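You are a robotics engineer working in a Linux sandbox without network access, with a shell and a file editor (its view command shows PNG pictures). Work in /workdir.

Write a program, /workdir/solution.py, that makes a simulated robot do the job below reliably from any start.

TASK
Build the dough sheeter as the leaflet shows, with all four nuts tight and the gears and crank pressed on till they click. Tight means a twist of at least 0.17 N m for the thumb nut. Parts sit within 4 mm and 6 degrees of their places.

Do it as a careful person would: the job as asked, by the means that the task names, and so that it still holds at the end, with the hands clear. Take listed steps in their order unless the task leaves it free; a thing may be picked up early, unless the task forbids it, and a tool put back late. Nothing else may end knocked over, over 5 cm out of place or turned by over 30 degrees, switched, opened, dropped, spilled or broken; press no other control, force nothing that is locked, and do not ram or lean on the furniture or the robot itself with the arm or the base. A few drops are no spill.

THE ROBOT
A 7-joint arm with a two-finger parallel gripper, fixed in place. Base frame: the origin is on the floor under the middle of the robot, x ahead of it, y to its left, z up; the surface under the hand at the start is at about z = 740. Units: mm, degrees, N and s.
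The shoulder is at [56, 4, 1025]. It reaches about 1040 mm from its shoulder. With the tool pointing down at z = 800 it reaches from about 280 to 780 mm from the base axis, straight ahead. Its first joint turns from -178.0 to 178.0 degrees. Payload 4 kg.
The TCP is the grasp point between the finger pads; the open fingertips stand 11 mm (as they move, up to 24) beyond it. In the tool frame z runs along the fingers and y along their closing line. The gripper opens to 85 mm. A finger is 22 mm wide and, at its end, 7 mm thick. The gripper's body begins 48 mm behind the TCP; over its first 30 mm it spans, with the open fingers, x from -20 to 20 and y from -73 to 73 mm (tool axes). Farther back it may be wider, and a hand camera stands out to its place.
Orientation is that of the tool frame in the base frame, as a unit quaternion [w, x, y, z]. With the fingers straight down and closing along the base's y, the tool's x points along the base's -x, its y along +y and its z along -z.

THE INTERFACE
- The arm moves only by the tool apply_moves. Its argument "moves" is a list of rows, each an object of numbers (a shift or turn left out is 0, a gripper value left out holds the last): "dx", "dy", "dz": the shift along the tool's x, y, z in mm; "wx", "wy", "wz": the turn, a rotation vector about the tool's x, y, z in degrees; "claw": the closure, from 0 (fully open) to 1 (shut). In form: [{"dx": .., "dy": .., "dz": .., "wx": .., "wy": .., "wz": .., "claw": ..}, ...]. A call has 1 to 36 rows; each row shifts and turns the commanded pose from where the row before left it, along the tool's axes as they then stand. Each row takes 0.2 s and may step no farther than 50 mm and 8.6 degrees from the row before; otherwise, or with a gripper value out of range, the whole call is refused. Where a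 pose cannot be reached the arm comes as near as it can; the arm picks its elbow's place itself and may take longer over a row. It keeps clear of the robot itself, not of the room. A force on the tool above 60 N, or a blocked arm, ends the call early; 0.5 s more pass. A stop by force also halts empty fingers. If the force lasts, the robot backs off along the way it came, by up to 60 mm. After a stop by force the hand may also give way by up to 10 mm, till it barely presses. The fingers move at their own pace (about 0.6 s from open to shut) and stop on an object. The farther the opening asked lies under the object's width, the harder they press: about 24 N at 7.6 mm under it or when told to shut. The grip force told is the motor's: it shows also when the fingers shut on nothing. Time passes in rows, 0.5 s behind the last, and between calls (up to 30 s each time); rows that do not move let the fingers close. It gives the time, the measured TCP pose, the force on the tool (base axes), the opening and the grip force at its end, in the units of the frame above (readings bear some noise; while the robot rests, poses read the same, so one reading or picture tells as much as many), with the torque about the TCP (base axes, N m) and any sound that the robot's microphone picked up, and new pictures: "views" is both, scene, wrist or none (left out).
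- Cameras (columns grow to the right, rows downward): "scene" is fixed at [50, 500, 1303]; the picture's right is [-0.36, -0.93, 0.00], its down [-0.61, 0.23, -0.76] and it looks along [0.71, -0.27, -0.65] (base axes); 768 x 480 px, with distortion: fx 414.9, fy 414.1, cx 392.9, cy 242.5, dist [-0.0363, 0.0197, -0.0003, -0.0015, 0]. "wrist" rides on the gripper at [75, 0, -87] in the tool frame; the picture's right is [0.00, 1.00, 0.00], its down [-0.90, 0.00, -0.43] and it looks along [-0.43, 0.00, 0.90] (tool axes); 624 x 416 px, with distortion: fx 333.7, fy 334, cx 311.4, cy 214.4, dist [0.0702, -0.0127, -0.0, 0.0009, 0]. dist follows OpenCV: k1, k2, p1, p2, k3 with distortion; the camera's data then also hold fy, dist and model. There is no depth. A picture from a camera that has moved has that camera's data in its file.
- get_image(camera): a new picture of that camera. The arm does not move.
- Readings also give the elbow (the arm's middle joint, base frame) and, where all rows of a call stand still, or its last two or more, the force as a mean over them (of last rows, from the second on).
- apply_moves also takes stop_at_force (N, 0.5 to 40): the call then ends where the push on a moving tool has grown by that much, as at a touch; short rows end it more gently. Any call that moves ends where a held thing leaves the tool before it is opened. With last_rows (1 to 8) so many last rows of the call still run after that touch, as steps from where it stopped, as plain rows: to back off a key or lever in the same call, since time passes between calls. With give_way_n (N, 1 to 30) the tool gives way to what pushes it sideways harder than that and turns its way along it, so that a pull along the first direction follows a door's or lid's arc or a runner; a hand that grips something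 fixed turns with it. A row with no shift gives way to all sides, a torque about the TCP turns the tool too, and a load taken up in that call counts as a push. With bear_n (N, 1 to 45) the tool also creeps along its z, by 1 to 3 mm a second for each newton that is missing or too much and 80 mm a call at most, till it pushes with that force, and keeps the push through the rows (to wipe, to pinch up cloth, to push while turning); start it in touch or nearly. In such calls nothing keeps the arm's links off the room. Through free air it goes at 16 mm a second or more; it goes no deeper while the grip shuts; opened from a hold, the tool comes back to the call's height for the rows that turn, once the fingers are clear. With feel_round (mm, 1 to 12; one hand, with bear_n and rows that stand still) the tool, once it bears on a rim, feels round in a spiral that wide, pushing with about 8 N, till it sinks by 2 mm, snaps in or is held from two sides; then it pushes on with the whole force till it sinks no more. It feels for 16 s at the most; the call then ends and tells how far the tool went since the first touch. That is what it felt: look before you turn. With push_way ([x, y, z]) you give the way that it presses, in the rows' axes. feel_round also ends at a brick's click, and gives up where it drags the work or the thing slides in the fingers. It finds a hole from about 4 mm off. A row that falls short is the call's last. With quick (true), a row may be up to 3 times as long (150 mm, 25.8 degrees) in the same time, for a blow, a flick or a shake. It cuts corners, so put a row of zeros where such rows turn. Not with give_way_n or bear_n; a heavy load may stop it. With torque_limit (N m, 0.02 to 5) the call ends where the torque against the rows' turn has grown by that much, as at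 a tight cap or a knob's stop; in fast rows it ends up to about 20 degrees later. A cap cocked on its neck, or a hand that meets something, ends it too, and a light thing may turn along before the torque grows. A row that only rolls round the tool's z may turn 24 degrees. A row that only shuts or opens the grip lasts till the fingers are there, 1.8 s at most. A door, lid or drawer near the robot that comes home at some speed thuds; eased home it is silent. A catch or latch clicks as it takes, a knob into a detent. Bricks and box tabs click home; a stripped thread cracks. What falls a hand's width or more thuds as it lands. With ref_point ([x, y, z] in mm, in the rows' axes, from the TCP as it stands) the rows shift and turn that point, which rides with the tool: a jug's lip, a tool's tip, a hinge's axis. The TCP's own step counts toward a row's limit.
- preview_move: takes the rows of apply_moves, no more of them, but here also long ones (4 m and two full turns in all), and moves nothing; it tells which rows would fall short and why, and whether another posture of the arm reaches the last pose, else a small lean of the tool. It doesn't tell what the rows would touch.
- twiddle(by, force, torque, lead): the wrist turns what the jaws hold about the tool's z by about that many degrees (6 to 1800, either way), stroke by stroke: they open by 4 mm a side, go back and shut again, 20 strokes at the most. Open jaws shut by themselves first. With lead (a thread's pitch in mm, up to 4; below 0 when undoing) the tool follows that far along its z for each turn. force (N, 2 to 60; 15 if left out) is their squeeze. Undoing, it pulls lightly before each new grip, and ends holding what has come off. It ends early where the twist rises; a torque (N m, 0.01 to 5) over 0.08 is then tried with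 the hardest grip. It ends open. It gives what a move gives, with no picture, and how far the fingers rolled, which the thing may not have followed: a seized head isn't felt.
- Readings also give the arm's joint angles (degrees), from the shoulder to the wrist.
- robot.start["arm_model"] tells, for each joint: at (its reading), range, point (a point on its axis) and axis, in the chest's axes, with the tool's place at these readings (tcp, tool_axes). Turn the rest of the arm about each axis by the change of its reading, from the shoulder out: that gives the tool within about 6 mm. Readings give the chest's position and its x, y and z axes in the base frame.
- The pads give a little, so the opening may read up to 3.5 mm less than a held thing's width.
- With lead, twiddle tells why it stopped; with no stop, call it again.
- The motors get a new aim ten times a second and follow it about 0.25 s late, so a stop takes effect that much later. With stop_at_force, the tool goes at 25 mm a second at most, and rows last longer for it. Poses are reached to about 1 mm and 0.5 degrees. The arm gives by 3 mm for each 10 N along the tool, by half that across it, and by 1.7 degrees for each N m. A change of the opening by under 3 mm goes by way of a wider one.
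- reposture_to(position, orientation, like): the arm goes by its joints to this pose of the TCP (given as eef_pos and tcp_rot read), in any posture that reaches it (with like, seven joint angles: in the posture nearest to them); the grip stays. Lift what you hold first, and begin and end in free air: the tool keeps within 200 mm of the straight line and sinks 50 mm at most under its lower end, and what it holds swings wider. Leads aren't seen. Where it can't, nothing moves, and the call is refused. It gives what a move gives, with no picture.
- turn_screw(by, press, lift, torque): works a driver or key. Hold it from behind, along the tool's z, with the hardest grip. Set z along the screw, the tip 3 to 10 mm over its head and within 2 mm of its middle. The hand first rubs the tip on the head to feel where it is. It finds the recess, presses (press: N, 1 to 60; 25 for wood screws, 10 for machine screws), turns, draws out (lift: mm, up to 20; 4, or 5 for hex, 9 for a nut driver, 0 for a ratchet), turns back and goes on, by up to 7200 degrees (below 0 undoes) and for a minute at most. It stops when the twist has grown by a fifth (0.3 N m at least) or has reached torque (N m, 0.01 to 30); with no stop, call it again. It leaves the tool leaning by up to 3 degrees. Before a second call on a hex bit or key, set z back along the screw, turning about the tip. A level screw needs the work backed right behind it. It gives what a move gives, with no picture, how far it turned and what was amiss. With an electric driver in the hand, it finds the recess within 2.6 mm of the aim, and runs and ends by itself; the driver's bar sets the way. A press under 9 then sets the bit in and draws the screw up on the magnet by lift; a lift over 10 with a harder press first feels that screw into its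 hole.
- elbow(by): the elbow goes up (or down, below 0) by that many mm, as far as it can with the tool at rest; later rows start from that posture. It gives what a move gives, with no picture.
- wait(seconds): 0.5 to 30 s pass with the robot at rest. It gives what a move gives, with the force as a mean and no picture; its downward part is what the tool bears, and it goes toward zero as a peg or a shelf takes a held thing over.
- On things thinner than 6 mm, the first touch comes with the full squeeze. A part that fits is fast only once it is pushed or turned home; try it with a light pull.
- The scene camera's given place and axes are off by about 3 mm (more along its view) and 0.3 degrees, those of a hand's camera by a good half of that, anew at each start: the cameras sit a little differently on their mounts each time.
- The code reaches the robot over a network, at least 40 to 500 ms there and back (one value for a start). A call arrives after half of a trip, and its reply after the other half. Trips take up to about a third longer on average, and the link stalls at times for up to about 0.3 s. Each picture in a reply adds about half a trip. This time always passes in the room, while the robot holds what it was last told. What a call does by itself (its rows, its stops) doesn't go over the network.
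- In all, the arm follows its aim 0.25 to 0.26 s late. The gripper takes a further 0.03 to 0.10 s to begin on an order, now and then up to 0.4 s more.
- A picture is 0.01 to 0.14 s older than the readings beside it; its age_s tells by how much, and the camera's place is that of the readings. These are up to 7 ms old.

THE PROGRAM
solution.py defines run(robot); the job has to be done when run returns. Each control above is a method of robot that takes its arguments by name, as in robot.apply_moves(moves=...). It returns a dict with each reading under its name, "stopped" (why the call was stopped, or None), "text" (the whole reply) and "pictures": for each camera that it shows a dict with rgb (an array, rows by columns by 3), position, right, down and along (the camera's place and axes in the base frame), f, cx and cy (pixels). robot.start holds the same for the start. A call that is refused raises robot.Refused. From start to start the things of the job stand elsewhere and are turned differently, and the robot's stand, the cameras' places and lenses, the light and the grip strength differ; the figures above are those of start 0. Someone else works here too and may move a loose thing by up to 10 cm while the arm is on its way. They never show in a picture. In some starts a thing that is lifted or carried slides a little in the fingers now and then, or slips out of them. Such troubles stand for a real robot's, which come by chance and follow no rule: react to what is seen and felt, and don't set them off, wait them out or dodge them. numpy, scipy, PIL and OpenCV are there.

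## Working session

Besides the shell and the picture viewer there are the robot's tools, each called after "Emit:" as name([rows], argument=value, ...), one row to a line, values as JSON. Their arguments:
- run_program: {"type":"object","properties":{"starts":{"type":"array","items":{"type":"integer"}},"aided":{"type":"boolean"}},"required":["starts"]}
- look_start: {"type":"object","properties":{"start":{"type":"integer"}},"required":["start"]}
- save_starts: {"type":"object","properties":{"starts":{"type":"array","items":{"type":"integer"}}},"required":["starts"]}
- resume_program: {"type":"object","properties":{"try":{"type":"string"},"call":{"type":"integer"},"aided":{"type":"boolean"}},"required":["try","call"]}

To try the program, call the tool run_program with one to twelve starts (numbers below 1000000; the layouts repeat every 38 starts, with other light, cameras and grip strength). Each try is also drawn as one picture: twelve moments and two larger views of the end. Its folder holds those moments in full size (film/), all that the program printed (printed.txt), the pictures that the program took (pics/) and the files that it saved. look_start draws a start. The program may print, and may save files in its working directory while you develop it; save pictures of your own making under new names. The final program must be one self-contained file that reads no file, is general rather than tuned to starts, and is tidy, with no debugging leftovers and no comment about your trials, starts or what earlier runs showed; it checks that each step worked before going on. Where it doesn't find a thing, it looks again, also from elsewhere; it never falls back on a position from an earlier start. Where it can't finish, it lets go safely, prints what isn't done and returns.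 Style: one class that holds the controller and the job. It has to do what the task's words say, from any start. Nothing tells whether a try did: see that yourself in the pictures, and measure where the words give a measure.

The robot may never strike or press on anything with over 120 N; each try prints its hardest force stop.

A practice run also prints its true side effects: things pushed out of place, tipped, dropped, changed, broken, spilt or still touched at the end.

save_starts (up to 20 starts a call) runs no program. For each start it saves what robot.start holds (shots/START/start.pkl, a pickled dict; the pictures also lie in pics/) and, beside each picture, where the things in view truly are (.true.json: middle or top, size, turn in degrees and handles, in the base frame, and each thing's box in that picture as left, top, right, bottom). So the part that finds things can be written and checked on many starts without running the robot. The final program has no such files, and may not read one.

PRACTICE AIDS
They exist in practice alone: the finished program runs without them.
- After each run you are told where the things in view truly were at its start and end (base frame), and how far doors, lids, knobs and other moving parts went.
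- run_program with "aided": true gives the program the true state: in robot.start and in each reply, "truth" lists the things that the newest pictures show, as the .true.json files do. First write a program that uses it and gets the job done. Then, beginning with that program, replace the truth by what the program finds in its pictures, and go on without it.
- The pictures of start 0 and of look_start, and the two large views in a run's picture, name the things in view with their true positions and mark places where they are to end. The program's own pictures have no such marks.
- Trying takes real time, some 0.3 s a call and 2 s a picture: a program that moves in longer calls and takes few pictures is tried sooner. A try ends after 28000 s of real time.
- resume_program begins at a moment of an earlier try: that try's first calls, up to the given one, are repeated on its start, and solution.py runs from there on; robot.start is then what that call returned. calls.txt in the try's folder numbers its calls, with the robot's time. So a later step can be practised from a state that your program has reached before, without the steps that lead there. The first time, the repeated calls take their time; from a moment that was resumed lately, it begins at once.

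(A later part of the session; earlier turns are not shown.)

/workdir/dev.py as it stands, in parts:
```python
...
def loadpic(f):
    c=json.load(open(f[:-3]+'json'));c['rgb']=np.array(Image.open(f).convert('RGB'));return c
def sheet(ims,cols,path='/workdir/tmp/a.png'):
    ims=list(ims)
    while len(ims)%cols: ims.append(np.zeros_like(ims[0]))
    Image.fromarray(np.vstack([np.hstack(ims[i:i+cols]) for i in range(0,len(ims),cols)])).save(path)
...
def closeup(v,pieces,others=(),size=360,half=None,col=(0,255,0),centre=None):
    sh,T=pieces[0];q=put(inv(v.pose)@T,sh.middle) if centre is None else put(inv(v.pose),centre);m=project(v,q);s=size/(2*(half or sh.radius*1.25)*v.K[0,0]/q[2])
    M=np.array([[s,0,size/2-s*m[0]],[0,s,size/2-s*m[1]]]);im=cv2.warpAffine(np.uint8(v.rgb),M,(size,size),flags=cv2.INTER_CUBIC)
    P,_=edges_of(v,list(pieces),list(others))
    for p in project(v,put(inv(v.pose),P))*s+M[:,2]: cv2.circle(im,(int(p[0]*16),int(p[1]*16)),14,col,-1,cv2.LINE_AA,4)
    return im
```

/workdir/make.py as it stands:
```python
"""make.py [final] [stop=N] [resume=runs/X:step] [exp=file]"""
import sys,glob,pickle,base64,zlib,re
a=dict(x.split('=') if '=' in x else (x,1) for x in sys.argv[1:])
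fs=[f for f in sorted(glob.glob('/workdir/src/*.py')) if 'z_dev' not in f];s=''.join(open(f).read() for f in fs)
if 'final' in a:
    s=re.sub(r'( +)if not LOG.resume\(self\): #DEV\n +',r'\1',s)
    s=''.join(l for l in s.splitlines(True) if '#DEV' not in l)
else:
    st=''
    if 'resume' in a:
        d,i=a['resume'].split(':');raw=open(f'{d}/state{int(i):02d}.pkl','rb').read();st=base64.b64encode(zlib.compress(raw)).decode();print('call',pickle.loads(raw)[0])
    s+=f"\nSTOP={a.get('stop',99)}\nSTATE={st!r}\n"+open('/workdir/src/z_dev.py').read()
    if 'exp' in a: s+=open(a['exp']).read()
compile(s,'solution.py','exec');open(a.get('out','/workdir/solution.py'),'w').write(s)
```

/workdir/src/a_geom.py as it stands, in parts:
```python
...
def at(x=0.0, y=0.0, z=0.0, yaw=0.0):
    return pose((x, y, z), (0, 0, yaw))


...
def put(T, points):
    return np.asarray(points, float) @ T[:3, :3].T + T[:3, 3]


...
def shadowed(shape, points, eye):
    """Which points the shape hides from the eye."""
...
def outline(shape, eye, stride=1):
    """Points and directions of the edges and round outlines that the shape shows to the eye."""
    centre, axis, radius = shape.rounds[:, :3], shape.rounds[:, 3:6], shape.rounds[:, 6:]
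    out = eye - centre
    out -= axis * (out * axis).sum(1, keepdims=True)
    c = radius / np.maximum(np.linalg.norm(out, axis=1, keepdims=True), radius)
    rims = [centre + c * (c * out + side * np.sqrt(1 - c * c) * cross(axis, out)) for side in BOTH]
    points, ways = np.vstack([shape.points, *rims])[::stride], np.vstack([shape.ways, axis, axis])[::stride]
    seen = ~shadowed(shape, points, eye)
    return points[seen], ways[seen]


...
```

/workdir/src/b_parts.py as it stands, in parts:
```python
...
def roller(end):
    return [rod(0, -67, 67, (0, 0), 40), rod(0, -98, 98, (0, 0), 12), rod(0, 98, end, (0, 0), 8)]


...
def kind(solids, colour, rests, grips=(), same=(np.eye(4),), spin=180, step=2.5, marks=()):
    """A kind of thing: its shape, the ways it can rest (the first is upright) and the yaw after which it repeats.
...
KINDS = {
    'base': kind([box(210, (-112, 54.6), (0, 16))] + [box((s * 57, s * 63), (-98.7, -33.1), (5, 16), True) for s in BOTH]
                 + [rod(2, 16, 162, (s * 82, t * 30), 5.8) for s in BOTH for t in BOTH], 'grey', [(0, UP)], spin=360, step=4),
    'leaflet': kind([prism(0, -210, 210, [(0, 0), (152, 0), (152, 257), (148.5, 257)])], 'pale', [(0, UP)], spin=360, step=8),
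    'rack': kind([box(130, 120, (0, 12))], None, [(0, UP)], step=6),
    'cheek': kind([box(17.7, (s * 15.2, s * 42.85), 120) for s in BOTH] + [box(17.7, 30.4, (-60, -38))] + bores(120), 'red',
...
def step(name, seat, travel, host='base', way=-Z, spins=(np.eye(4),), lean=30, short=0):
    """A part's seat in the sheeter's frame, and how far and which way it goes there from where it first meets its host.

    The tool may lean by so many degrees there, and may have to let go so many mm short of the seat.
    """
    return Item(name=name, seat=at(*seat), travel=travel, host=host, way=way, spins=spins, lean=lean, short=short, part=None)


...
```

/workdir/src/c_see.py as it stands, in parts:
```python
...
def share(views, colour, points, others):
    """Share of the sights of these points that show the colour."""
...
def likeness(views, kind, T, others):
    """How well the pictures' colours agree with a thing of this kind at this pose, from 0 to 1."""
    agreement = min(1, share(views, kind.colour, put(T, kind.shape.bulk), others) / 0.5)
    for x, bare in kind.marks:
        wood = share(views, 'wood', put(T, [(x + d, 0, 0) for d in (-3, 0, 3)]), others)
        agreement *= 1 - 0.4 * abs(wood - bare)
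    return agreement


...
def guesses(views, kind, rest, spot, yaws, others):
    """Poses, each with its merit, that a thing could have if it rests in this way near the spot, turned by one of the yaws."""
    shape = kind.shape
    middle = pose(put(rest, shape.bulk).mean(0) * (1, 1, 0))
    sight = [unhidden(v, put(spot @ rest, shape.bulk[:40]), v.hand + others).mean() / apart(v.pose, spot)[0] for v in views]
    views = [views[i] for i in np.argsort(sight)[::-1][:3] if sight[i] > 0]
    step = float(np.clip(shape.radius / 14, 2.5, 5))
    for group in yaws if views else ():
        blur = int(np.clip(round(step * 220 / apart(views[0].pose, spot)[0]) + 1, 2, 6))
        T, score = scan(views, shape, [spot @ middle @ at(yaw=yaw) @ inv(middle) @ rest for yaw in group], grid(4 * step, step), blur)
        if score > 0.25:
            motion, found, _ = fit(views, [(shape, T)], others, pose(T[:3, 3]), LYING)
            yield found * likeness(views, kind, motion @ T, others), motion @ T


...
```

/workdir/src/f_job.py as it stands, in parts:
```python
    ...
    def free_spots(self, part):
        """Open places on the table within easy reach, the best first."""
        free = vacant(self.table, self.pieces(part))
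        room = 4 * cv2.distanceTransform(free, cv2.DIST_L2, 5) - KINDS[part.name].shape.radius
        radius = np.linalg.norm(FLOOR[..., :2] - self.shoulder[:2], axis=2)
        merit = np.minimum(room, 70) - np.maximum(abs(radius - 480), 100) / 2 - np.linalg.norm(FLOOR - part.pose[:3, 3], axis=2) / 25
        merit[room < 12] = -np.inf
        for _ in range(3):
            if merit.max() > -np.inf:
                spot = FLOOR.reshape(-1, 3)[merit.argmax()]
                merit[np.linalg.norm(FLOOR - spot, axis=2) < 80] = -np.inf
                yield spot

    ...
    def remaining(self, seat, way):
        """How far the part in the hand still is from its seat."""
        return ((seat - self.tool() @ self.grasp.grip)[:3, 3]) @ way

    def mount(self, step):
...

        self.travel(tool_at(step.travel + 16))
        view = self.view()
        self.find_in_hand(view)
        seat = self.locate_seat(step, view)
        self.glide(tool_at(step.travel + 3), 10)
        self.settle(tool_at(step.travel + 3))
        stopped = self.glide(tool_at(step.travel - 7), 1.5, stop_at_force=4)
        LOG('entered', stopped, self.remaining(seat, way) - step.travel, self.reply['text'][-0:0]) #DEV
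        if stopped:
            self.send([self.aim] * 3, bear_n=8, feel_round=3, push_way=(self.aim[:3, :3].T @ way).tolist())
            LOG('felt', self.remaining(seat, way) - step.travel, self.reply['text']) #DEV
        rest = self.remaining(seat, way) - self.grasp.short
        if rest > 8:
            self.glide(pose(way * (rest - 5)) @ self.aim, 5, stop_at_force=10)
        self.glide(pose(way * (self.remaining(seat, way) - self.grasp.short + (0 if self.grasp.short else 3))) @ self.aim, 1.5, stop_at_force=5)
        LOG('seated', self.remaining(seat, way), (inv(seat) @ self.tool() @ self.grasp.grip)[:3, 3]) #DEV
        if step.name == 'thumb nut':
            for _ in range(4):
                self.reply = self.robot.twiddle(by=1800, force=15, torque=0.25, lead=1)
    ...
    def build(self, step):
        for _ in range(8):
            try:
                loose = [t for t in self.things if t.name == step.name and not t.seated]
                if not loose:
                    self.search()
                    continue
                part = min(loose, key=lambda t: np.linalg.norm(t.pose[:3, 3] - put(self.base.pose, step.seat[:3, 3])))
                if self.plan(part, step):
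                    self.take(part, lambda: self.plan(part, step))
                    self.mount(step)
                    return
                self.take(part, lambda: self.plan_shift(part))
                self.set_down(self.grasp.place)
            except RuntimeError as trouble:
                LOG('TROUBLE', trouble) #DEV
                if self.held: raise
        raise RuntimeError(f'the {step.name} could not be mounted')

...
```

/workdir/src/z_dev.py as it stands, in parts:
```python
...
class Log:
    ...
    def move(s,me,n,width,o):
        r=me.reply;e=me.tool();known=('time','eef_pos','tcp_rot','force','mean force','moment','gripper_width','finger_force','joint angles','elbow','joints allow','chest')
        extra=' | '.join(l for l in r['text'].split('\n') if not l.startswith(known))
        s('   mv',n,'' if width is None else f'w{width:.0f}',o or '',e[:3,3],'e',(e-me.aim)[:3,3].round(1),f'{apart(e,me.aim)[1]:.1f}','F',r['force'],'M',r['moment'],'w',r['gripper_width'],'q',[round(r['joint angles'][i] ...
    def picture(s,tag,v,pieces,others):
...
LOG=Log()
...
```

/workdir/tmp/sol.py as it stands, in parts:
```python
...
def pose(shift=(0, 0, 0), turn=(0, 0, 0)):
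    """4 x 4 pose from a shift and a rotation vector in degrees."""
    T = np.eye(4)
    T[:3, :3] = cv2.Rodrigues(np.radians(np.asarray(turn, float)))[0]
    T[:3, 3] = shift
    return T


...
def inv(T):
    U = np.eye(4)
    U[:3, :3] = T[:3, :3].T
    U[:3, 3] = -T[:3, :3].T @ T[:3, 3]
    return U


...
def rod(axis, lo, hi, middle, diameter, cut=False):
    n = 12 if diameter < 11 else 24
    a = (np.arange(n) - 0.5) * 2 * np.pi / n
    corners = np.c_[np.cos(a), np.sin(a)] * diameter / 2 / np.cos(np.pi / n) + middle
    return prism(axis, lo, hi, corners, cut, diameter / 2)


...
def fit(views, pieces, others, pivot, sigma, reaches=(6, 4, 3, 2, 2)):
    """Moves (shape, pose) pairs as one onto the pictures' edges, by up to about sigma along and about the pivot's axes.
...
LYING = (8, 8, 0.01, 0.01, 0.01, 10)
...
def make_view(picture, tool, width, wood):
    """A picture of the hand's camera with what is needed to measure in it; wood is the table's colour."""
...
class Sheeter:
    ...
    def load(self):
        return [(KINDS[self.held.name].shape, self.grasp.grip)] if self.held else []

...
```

View /workdir/tmp/a.png

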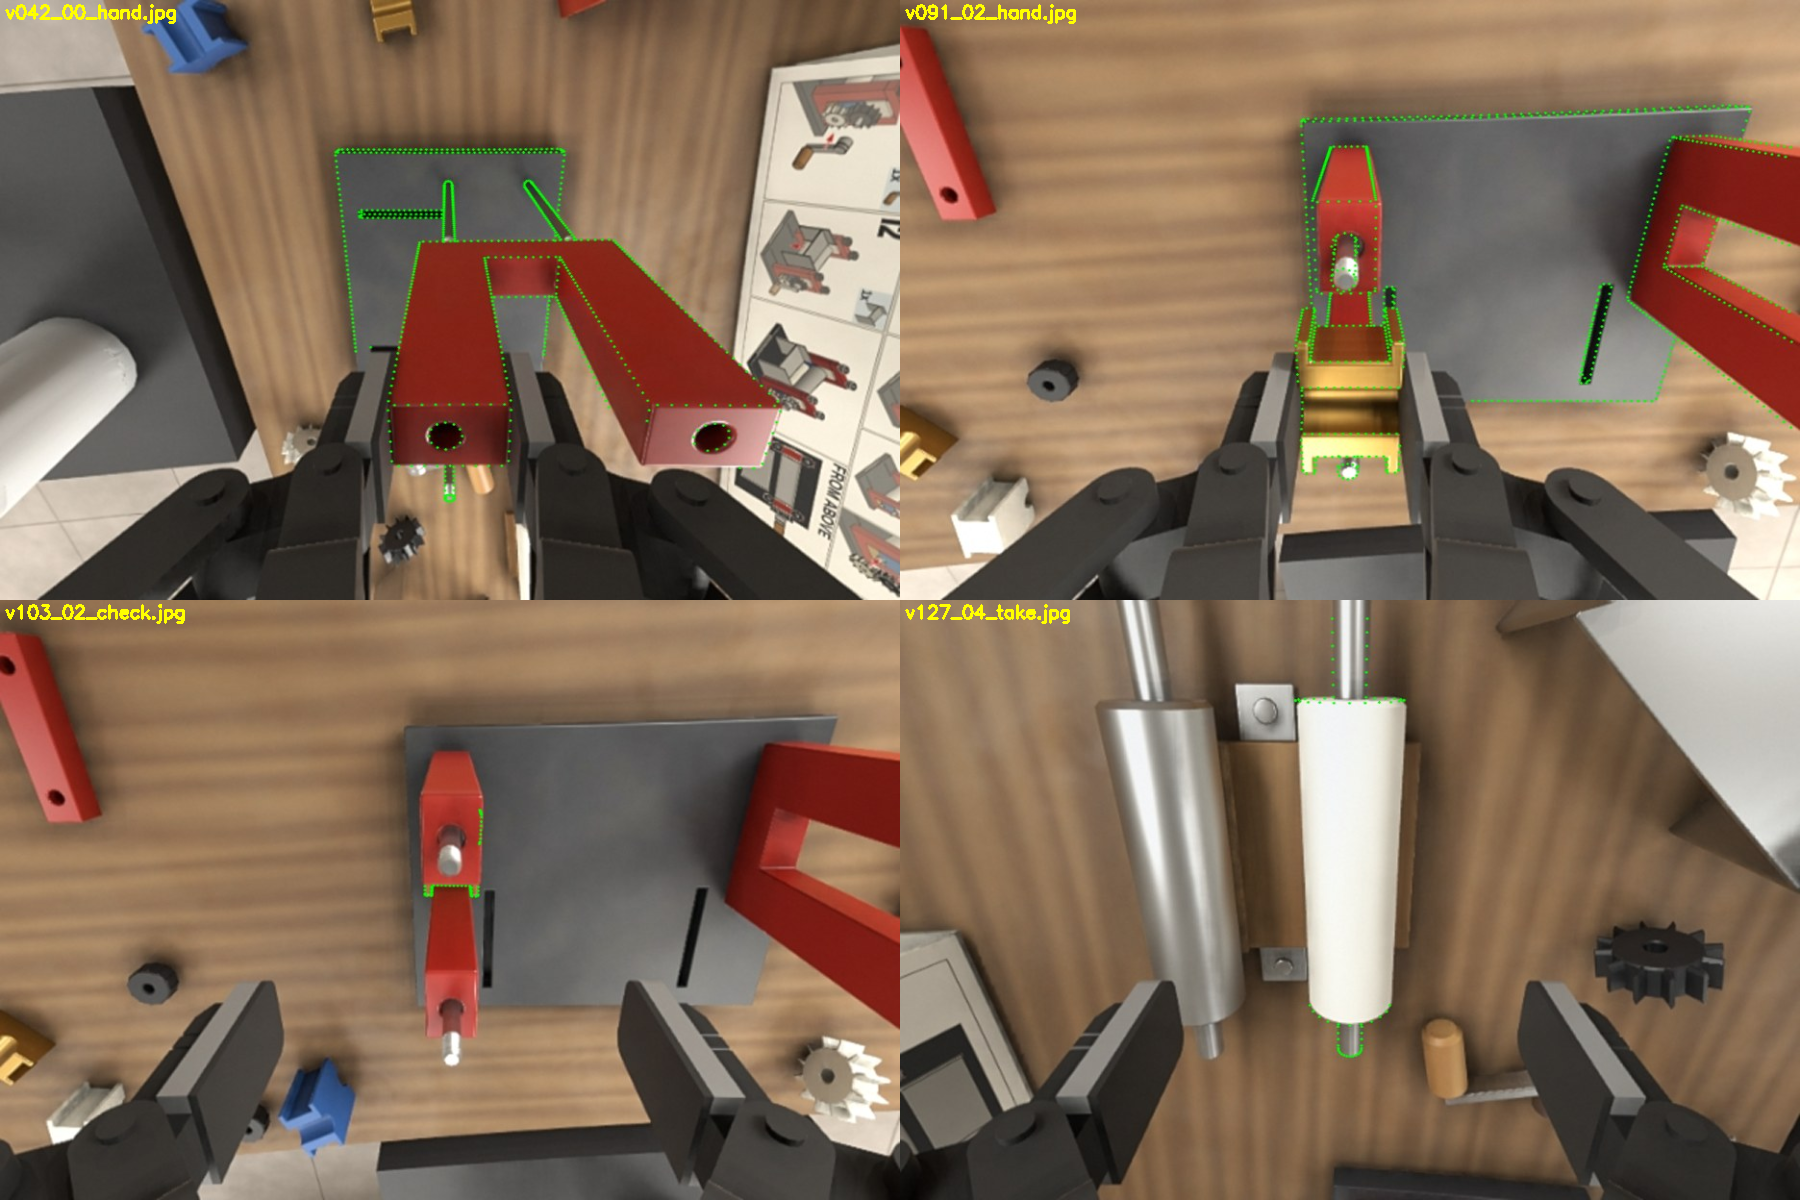

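```bash
cd /workdir && python3 - <<'E'
import re
s=open('src/a_geom.py').read()
s=s.replace("""    seen = ~shadowed(shape, points, eye)
    return points[seen], ways[seen]""","""    proud = np.vstack([shape.points, *(centre + 1.02 * (rim - centre) for rim in rims)])[::stride]
    seen = ~shadowed(shape, proud, eye)
    return points[seen], ways[seen]""")
open('src/a_geom.py','w').write(s)
s=open('src/c_see.py').read()
s=s.replace('''    agreement = min(1, share(views, kind.colour, put(T, kind.shape.bulk), others) / 0.5)
    for x, bare in kind.marks:
        wood = share(views, 'wood', put(T, [(x + d, 0, 0) for d in (-3, 0, 3)]), others)
        agreement *= 1 - 0.4 * abs(wood - bare)
    return agreement
''','''    return min(1, share(views, kind.colour, put(T, kind.shape.bulk), others) / 0.5)


def marked(views, kind, T, others):
    """How well the pictures agree with the marks that tell a thing from its like."""
    return np.prod([1 - 0.4 * abs(share(views, 'wood', put(T, [(x + d, 0, 0) for d in (-3, 0, 3)]), others) - bare) for x, bare in kind.marks])
''')
s=s.replace("yield found * likeness(views, kind, motion @ T, others), motion @ T","yield found * likeness(views, kind, motion @ T, others) * marked(views, kind, motion @ T, others), motion @ T")
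open('src/c_see.py','w').write(s)
s=open('src/b_parts.py').read()
s=s.replace("seat=at(*seat)","seat=at(*seat) @ at(z=0.6)")
open('src/b_parts.py','w').write(s)
s=open('src/z_dev.py').read()
s=s.replace("extra=' | '","extra=' | '").replace("s('   mv',n,","extra=extra.replace('the force on the tool changed by as much as was asked','FORCE').replace(\"the commanded pose now lies on the row's line, as far along as the tool got\",'')\n        o=' '.join(f'{k[:4]}={v}' for k,v in o.items() if k!='push_way')\n        s('   mv',n,")
open('src/z_dev.py','w').write(s)
s=open('src/f_job.py').read()
s=s.replace("LOG('felt', self.remaining(seat, way) - step.travel, self.reply['text'])","LOG('felt', self.remaining(seat, way) - step.travel)").replace("LOG('entered', stopped, self.remaining(seat, way) - step.travel, self.reply['text'][-0:0])","LOG('entered', bool(stopped), self.remaining(seat, way) - step.travel)")
s=s.replace("for _ in range(8):","for _ in range(3):")
open('src/f_job.py','w').write(s)
E
grep "^\[98 \|^\[120 " runs/012_start8/log.txt | cut -c200-900
cat > tmp/t.py <<'E'
exec(open('/workdir/dev.py').read())
fs=sorted(glob.glob('runs/012_start8/pics/*wrist.png'));print([f[-13:] for f in fs][:40])
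E
python3 tmp/t.py; head -130 runs/012_start8/calls.txt | tail -8
```

```text
9] M [-0.03, 0.02, 0.03] w 25.8 q [-3, 116, 5, 34, -30] the tool went since the first touch: [-1.0, -0.4, -80.1]
0.03, 0.02, 0.03] | gripper_width: 25.8 | finger_force: 28.2 | joint angles: [16.9, 29.4, -3.3, 115.5, 4.6, 33.7, -29.5] | elbow: [258.5, 56.2, 1391.1] | joints allow a turn about the tool's z of: [210.0, -260.0] | the tool went since the first touch: [-1.0, -0.4, -80.1] | chest position: [-0.1, -0.1, 1024.7] | chest axes: [[1.0, 0.0, 0.0], [0.0, 1.0, 0.0], [0.0, 0.0, 1.0]]
.5] M [-0.03, 0.03, -0.02] w 25.9 q [0, 121, 1, 32, -1] the tool went since the first touch: [-0.8, -0.5, -80.0]
-0.03, 0.03, -0.02] | gripper_width: 25.9 | finger_force: 27.5 | joint angles: [-5.2, 26.8, 0.2, 121.2, 1.0, 31.5, -0.8] | elbow: [250.2, -24.3, 1401.5] | joints allow a turn about the tool's z of: [240.0, -240.0] | the tool went since the first touch: [-0.8, -0.5, -80.0] | chest position: [-0.1, -0.1, 1024.7] | chest axes: [[1.0, 0.0, 0.0], [0.0, 1.0, 0.0], [0.0, 0.0, 1.0]]
['000_wrist.png', '004_wrist.png', '006_wrist.png', '009_wrist.png', '011_wrist.png', '013_wrist.png', '016_wrist.png', '018_wrist.png', '021_wrist.png', '023_wrist.png', '025_wrist.png', '028_wrist.png', '030_wrist.png', '033_wrist.png', '035_wrist.png', '038_wrist.png', '041_wrist.png', '044_wrist.png', '052_wrist.png', '066_wrist.png', '069_wrist.png', '082_wrist.png', '095_wrist.png', '098_wrist.png', '109_wrist.png', '122_wrist.png', '125_wrist.png', '134_wrist.png', '147_wrist.png', '150_wrist.png', '152_wrist.png', '154_wrist.png', '157_wrist.png', '159_wrist.png', '161_wrist.png', '163_wrist.png', '165_wrist.png', '167_wrist.png', '169_wrist.png', '172_wrist.png']
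123 252.9 s apply_moves
124 254.1 s apply_moves
125 254.2 s get_image
126 261.0 s apply_moves
127 261.1 s get_image
128 264.5 s apply_moves
129 264.6 s get_image
130 269.7 s apply_moves
```

```bash
cd /workdir && cat >> dev.py <<'E'
def state(d,i):
    c,v,parts=pickle.load(open(f'{d}/state{i:02d}.pkl','rb'));return Item(**v)
def callview(d,call,st,width=85):
    n=sum(1 for l in open(f'{d}/calls.txt') if 'get_image' in l and int(l.split()[0])<=call)
    f=sorted(glob.glob(f'{d}/pics/*wrist.png'));c=loadpic(f[len(f)-sum('get_image' in l for l in open(f'{d}/calls.txt'))+n-1])
    g=make_view(c,np.eye(4),85,st.wood).given;v=make_view(c,g@inv(st.camera),width,st.wood);v.pose=v.given@st.correction;return v
E
cat > tmp/t.py <<'E'
exec(open('/workdir/dev.py').read())
d='runs/012_start8';st=state(d,4);v=callview(d,127,st)
ims=[]
for t in st.things:
  if 'roller' in t.name:
    sh=KINDS[t.name].shape;m,f,n=fit([v],[(sh,t.pose)],[],pose(t.pose[:3,3]),LYING);print(t.name,(m@t.pose-t.pose)[:3,3],f,n)
    for x in(-80,0,80): ims.append(closeup(v,[(sh,m@t.pose)],size=500,half=35,centre=put(m@t.pose,(x,0,0))))
sheet(ims,3)
E
python3 tmp/t.py
```

```text
white roller [-0.55 -0.59  0.  ] 0.706227133625379 119.10531157873906
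steel roller [-0.06  1.27 -0.  ] 0.5400933353026404 109.26454930399464
```

View /workdir/tmp/a.png

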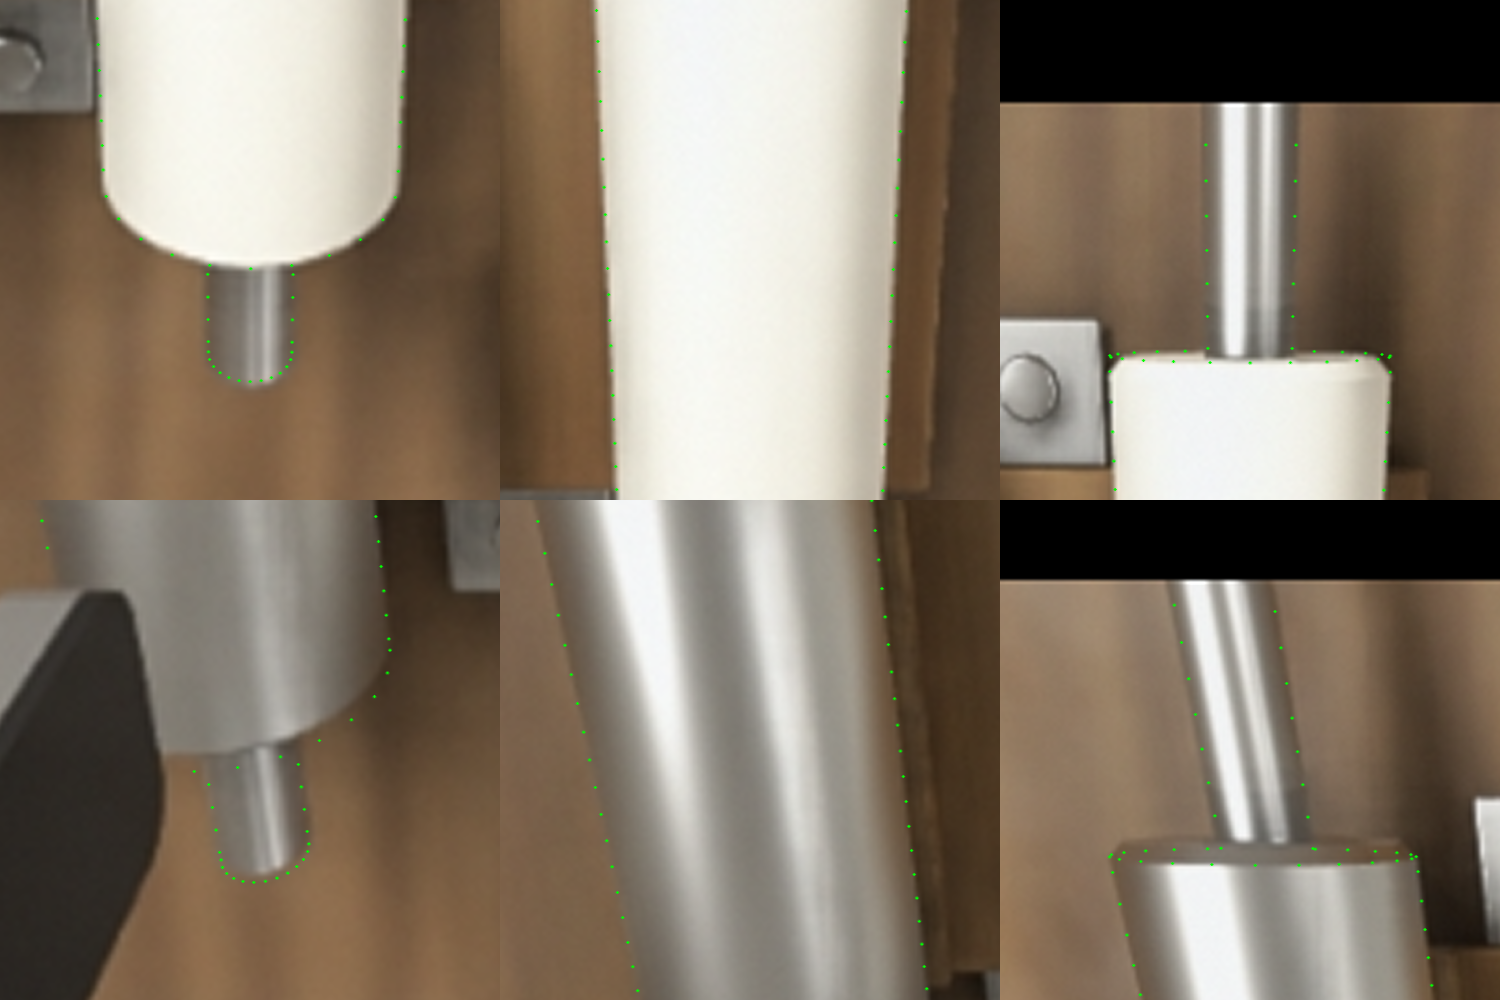

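```bash
cd /workdir && python3 - <<'E'
s=open('src/b_parts.py').read()
s=s.replace("[rod(0, -67, 67, (0, 0), 40), rod(0, -98","[rod(0, -66, 66, (0, 0), 40), rod(0, -68, 68, (0, 0), 36), rod(0, -98")
open('src/b_parts.py','w').write(s)
E
python3 make.py stop=16 resume=runs/012_start8:4
```

```text
call 125
```

Emit:
resume_program(try="012_start8", call=125)

```text
start 8: the program ran to its end; ended at 823 s after 242 calls; force stops 0; side effects: sh nut0 is still touched; picture: runs/013_start8/film.png
truly, at the start (base frame, mm): sheeter base middle [397.0, 49.0, 821.0], turned -95.0 degrees; slotted cheek middle [567.0, 114.0, 800.0], turned -83.0 degrees; cap bar middle [700.0, 275.0, 748.0], turned 9.0 degrees; low bronze bearing middle [319.0, 433.0, 750.0], turned 126.0 degrees; gap block middle [510.0, 524.0, 761.0], turned -131.0 degrees; top bearing middle [255.0, 397.0, 757.0], turned 79.0 degrees; slotted cheek middle [529.0, 247.0, 800.0], turned -76.0 degrees; cap bar middle [503.0, 327.0, 748.0], turned -94.0 degrees; low bronze bearing middle [378.0, 247.0, 750.0], turned -175.0 degrees; gap block middle [254.0, 237.0, 761.0], turned 110.0 degrees; top bearing middle [514.0, 436.0, 757.0], turned -113.0 degrees; white roller middle [460.0, -288.0, 766.0], turned -180.0 degrees; steel roller middle [532.0, -295.0, 766.0], turned 180.0 degrees; feed bridge middle [337.0, -353.0, 785.0], turned -42.0 degrees; thumb nut middle [652.0, 382.0, 748.0], turned 105.0 degrees; thumb nut middle [359.0, 494.0, 748.0], turned 5.0 degrees
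truly, at the end (base frame, mm): sheeter base middle [397.0, 49.0, 821.0], turned -96.0 degrees; slotted cheek middle [433.0, 129.0, 817.0], turned -96.0 degrees; cap bar middle [418.0, -36.0, 885.0], turned -96.0 degrees; top bearing middle [419.0, -35.0, 859.0], turned 84.0 degrees; slotted cheek middle [418.0, -36.0, 817.0], turned 84.0 degrees; cap bar middle [434.0, 128.0, 885.0], turned -96.0 degrees; low bronze bearing middle [433.0, 129.0, 789.0], turned 84.0 degrees; gap block middle [434.0, 129.0, 820.0], turned 85.0 degrees; top bearing middle [434.0, 129.0, 859.0], turned -95.0 degrees; white roller middle [425.0, 39.0, 799.0], turned 175.0 degrees; steel roller middle [425.0, 32.0, 842.0], turned 175.0 degrees; feed bridge middle [337.0, -353.0, 785.0], turned -42.0 degrees; thumb nut middle [387.0, -36.0, 928.0], turned 65.0 degrees; thumb nut middle [359.0, 494.0, 748.0], turned 5.0 degrees; thumb nut middle [463.0, 125.0, 905.0], turned 139.0 degrees; thumb nut middle [404.0, 131.0, 905.0], turned -50.0 degrees
ck (most recent call last):
  File "solution.py", line 1286, in run
    else: me.run()
          ~~~~~~^^
  File "solution.py", line 1229, in run
    self.build(step)
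    ~~~~~~~~~~^^^^^^
  File "solution.py", line 1214, in build
    self.mount(step)
    ~~~~~~~~~~^^^^^^
  File "solution.py", line 1174, in mount
    seat = self.locate_seat(step, view)
  File "solution.py", line 1153, in locate_seat
    raise RuntimeError('the base is not where it was')
RuntimeError: the base is not where it was

step 14 real 1335 14:the base is not where it was
```

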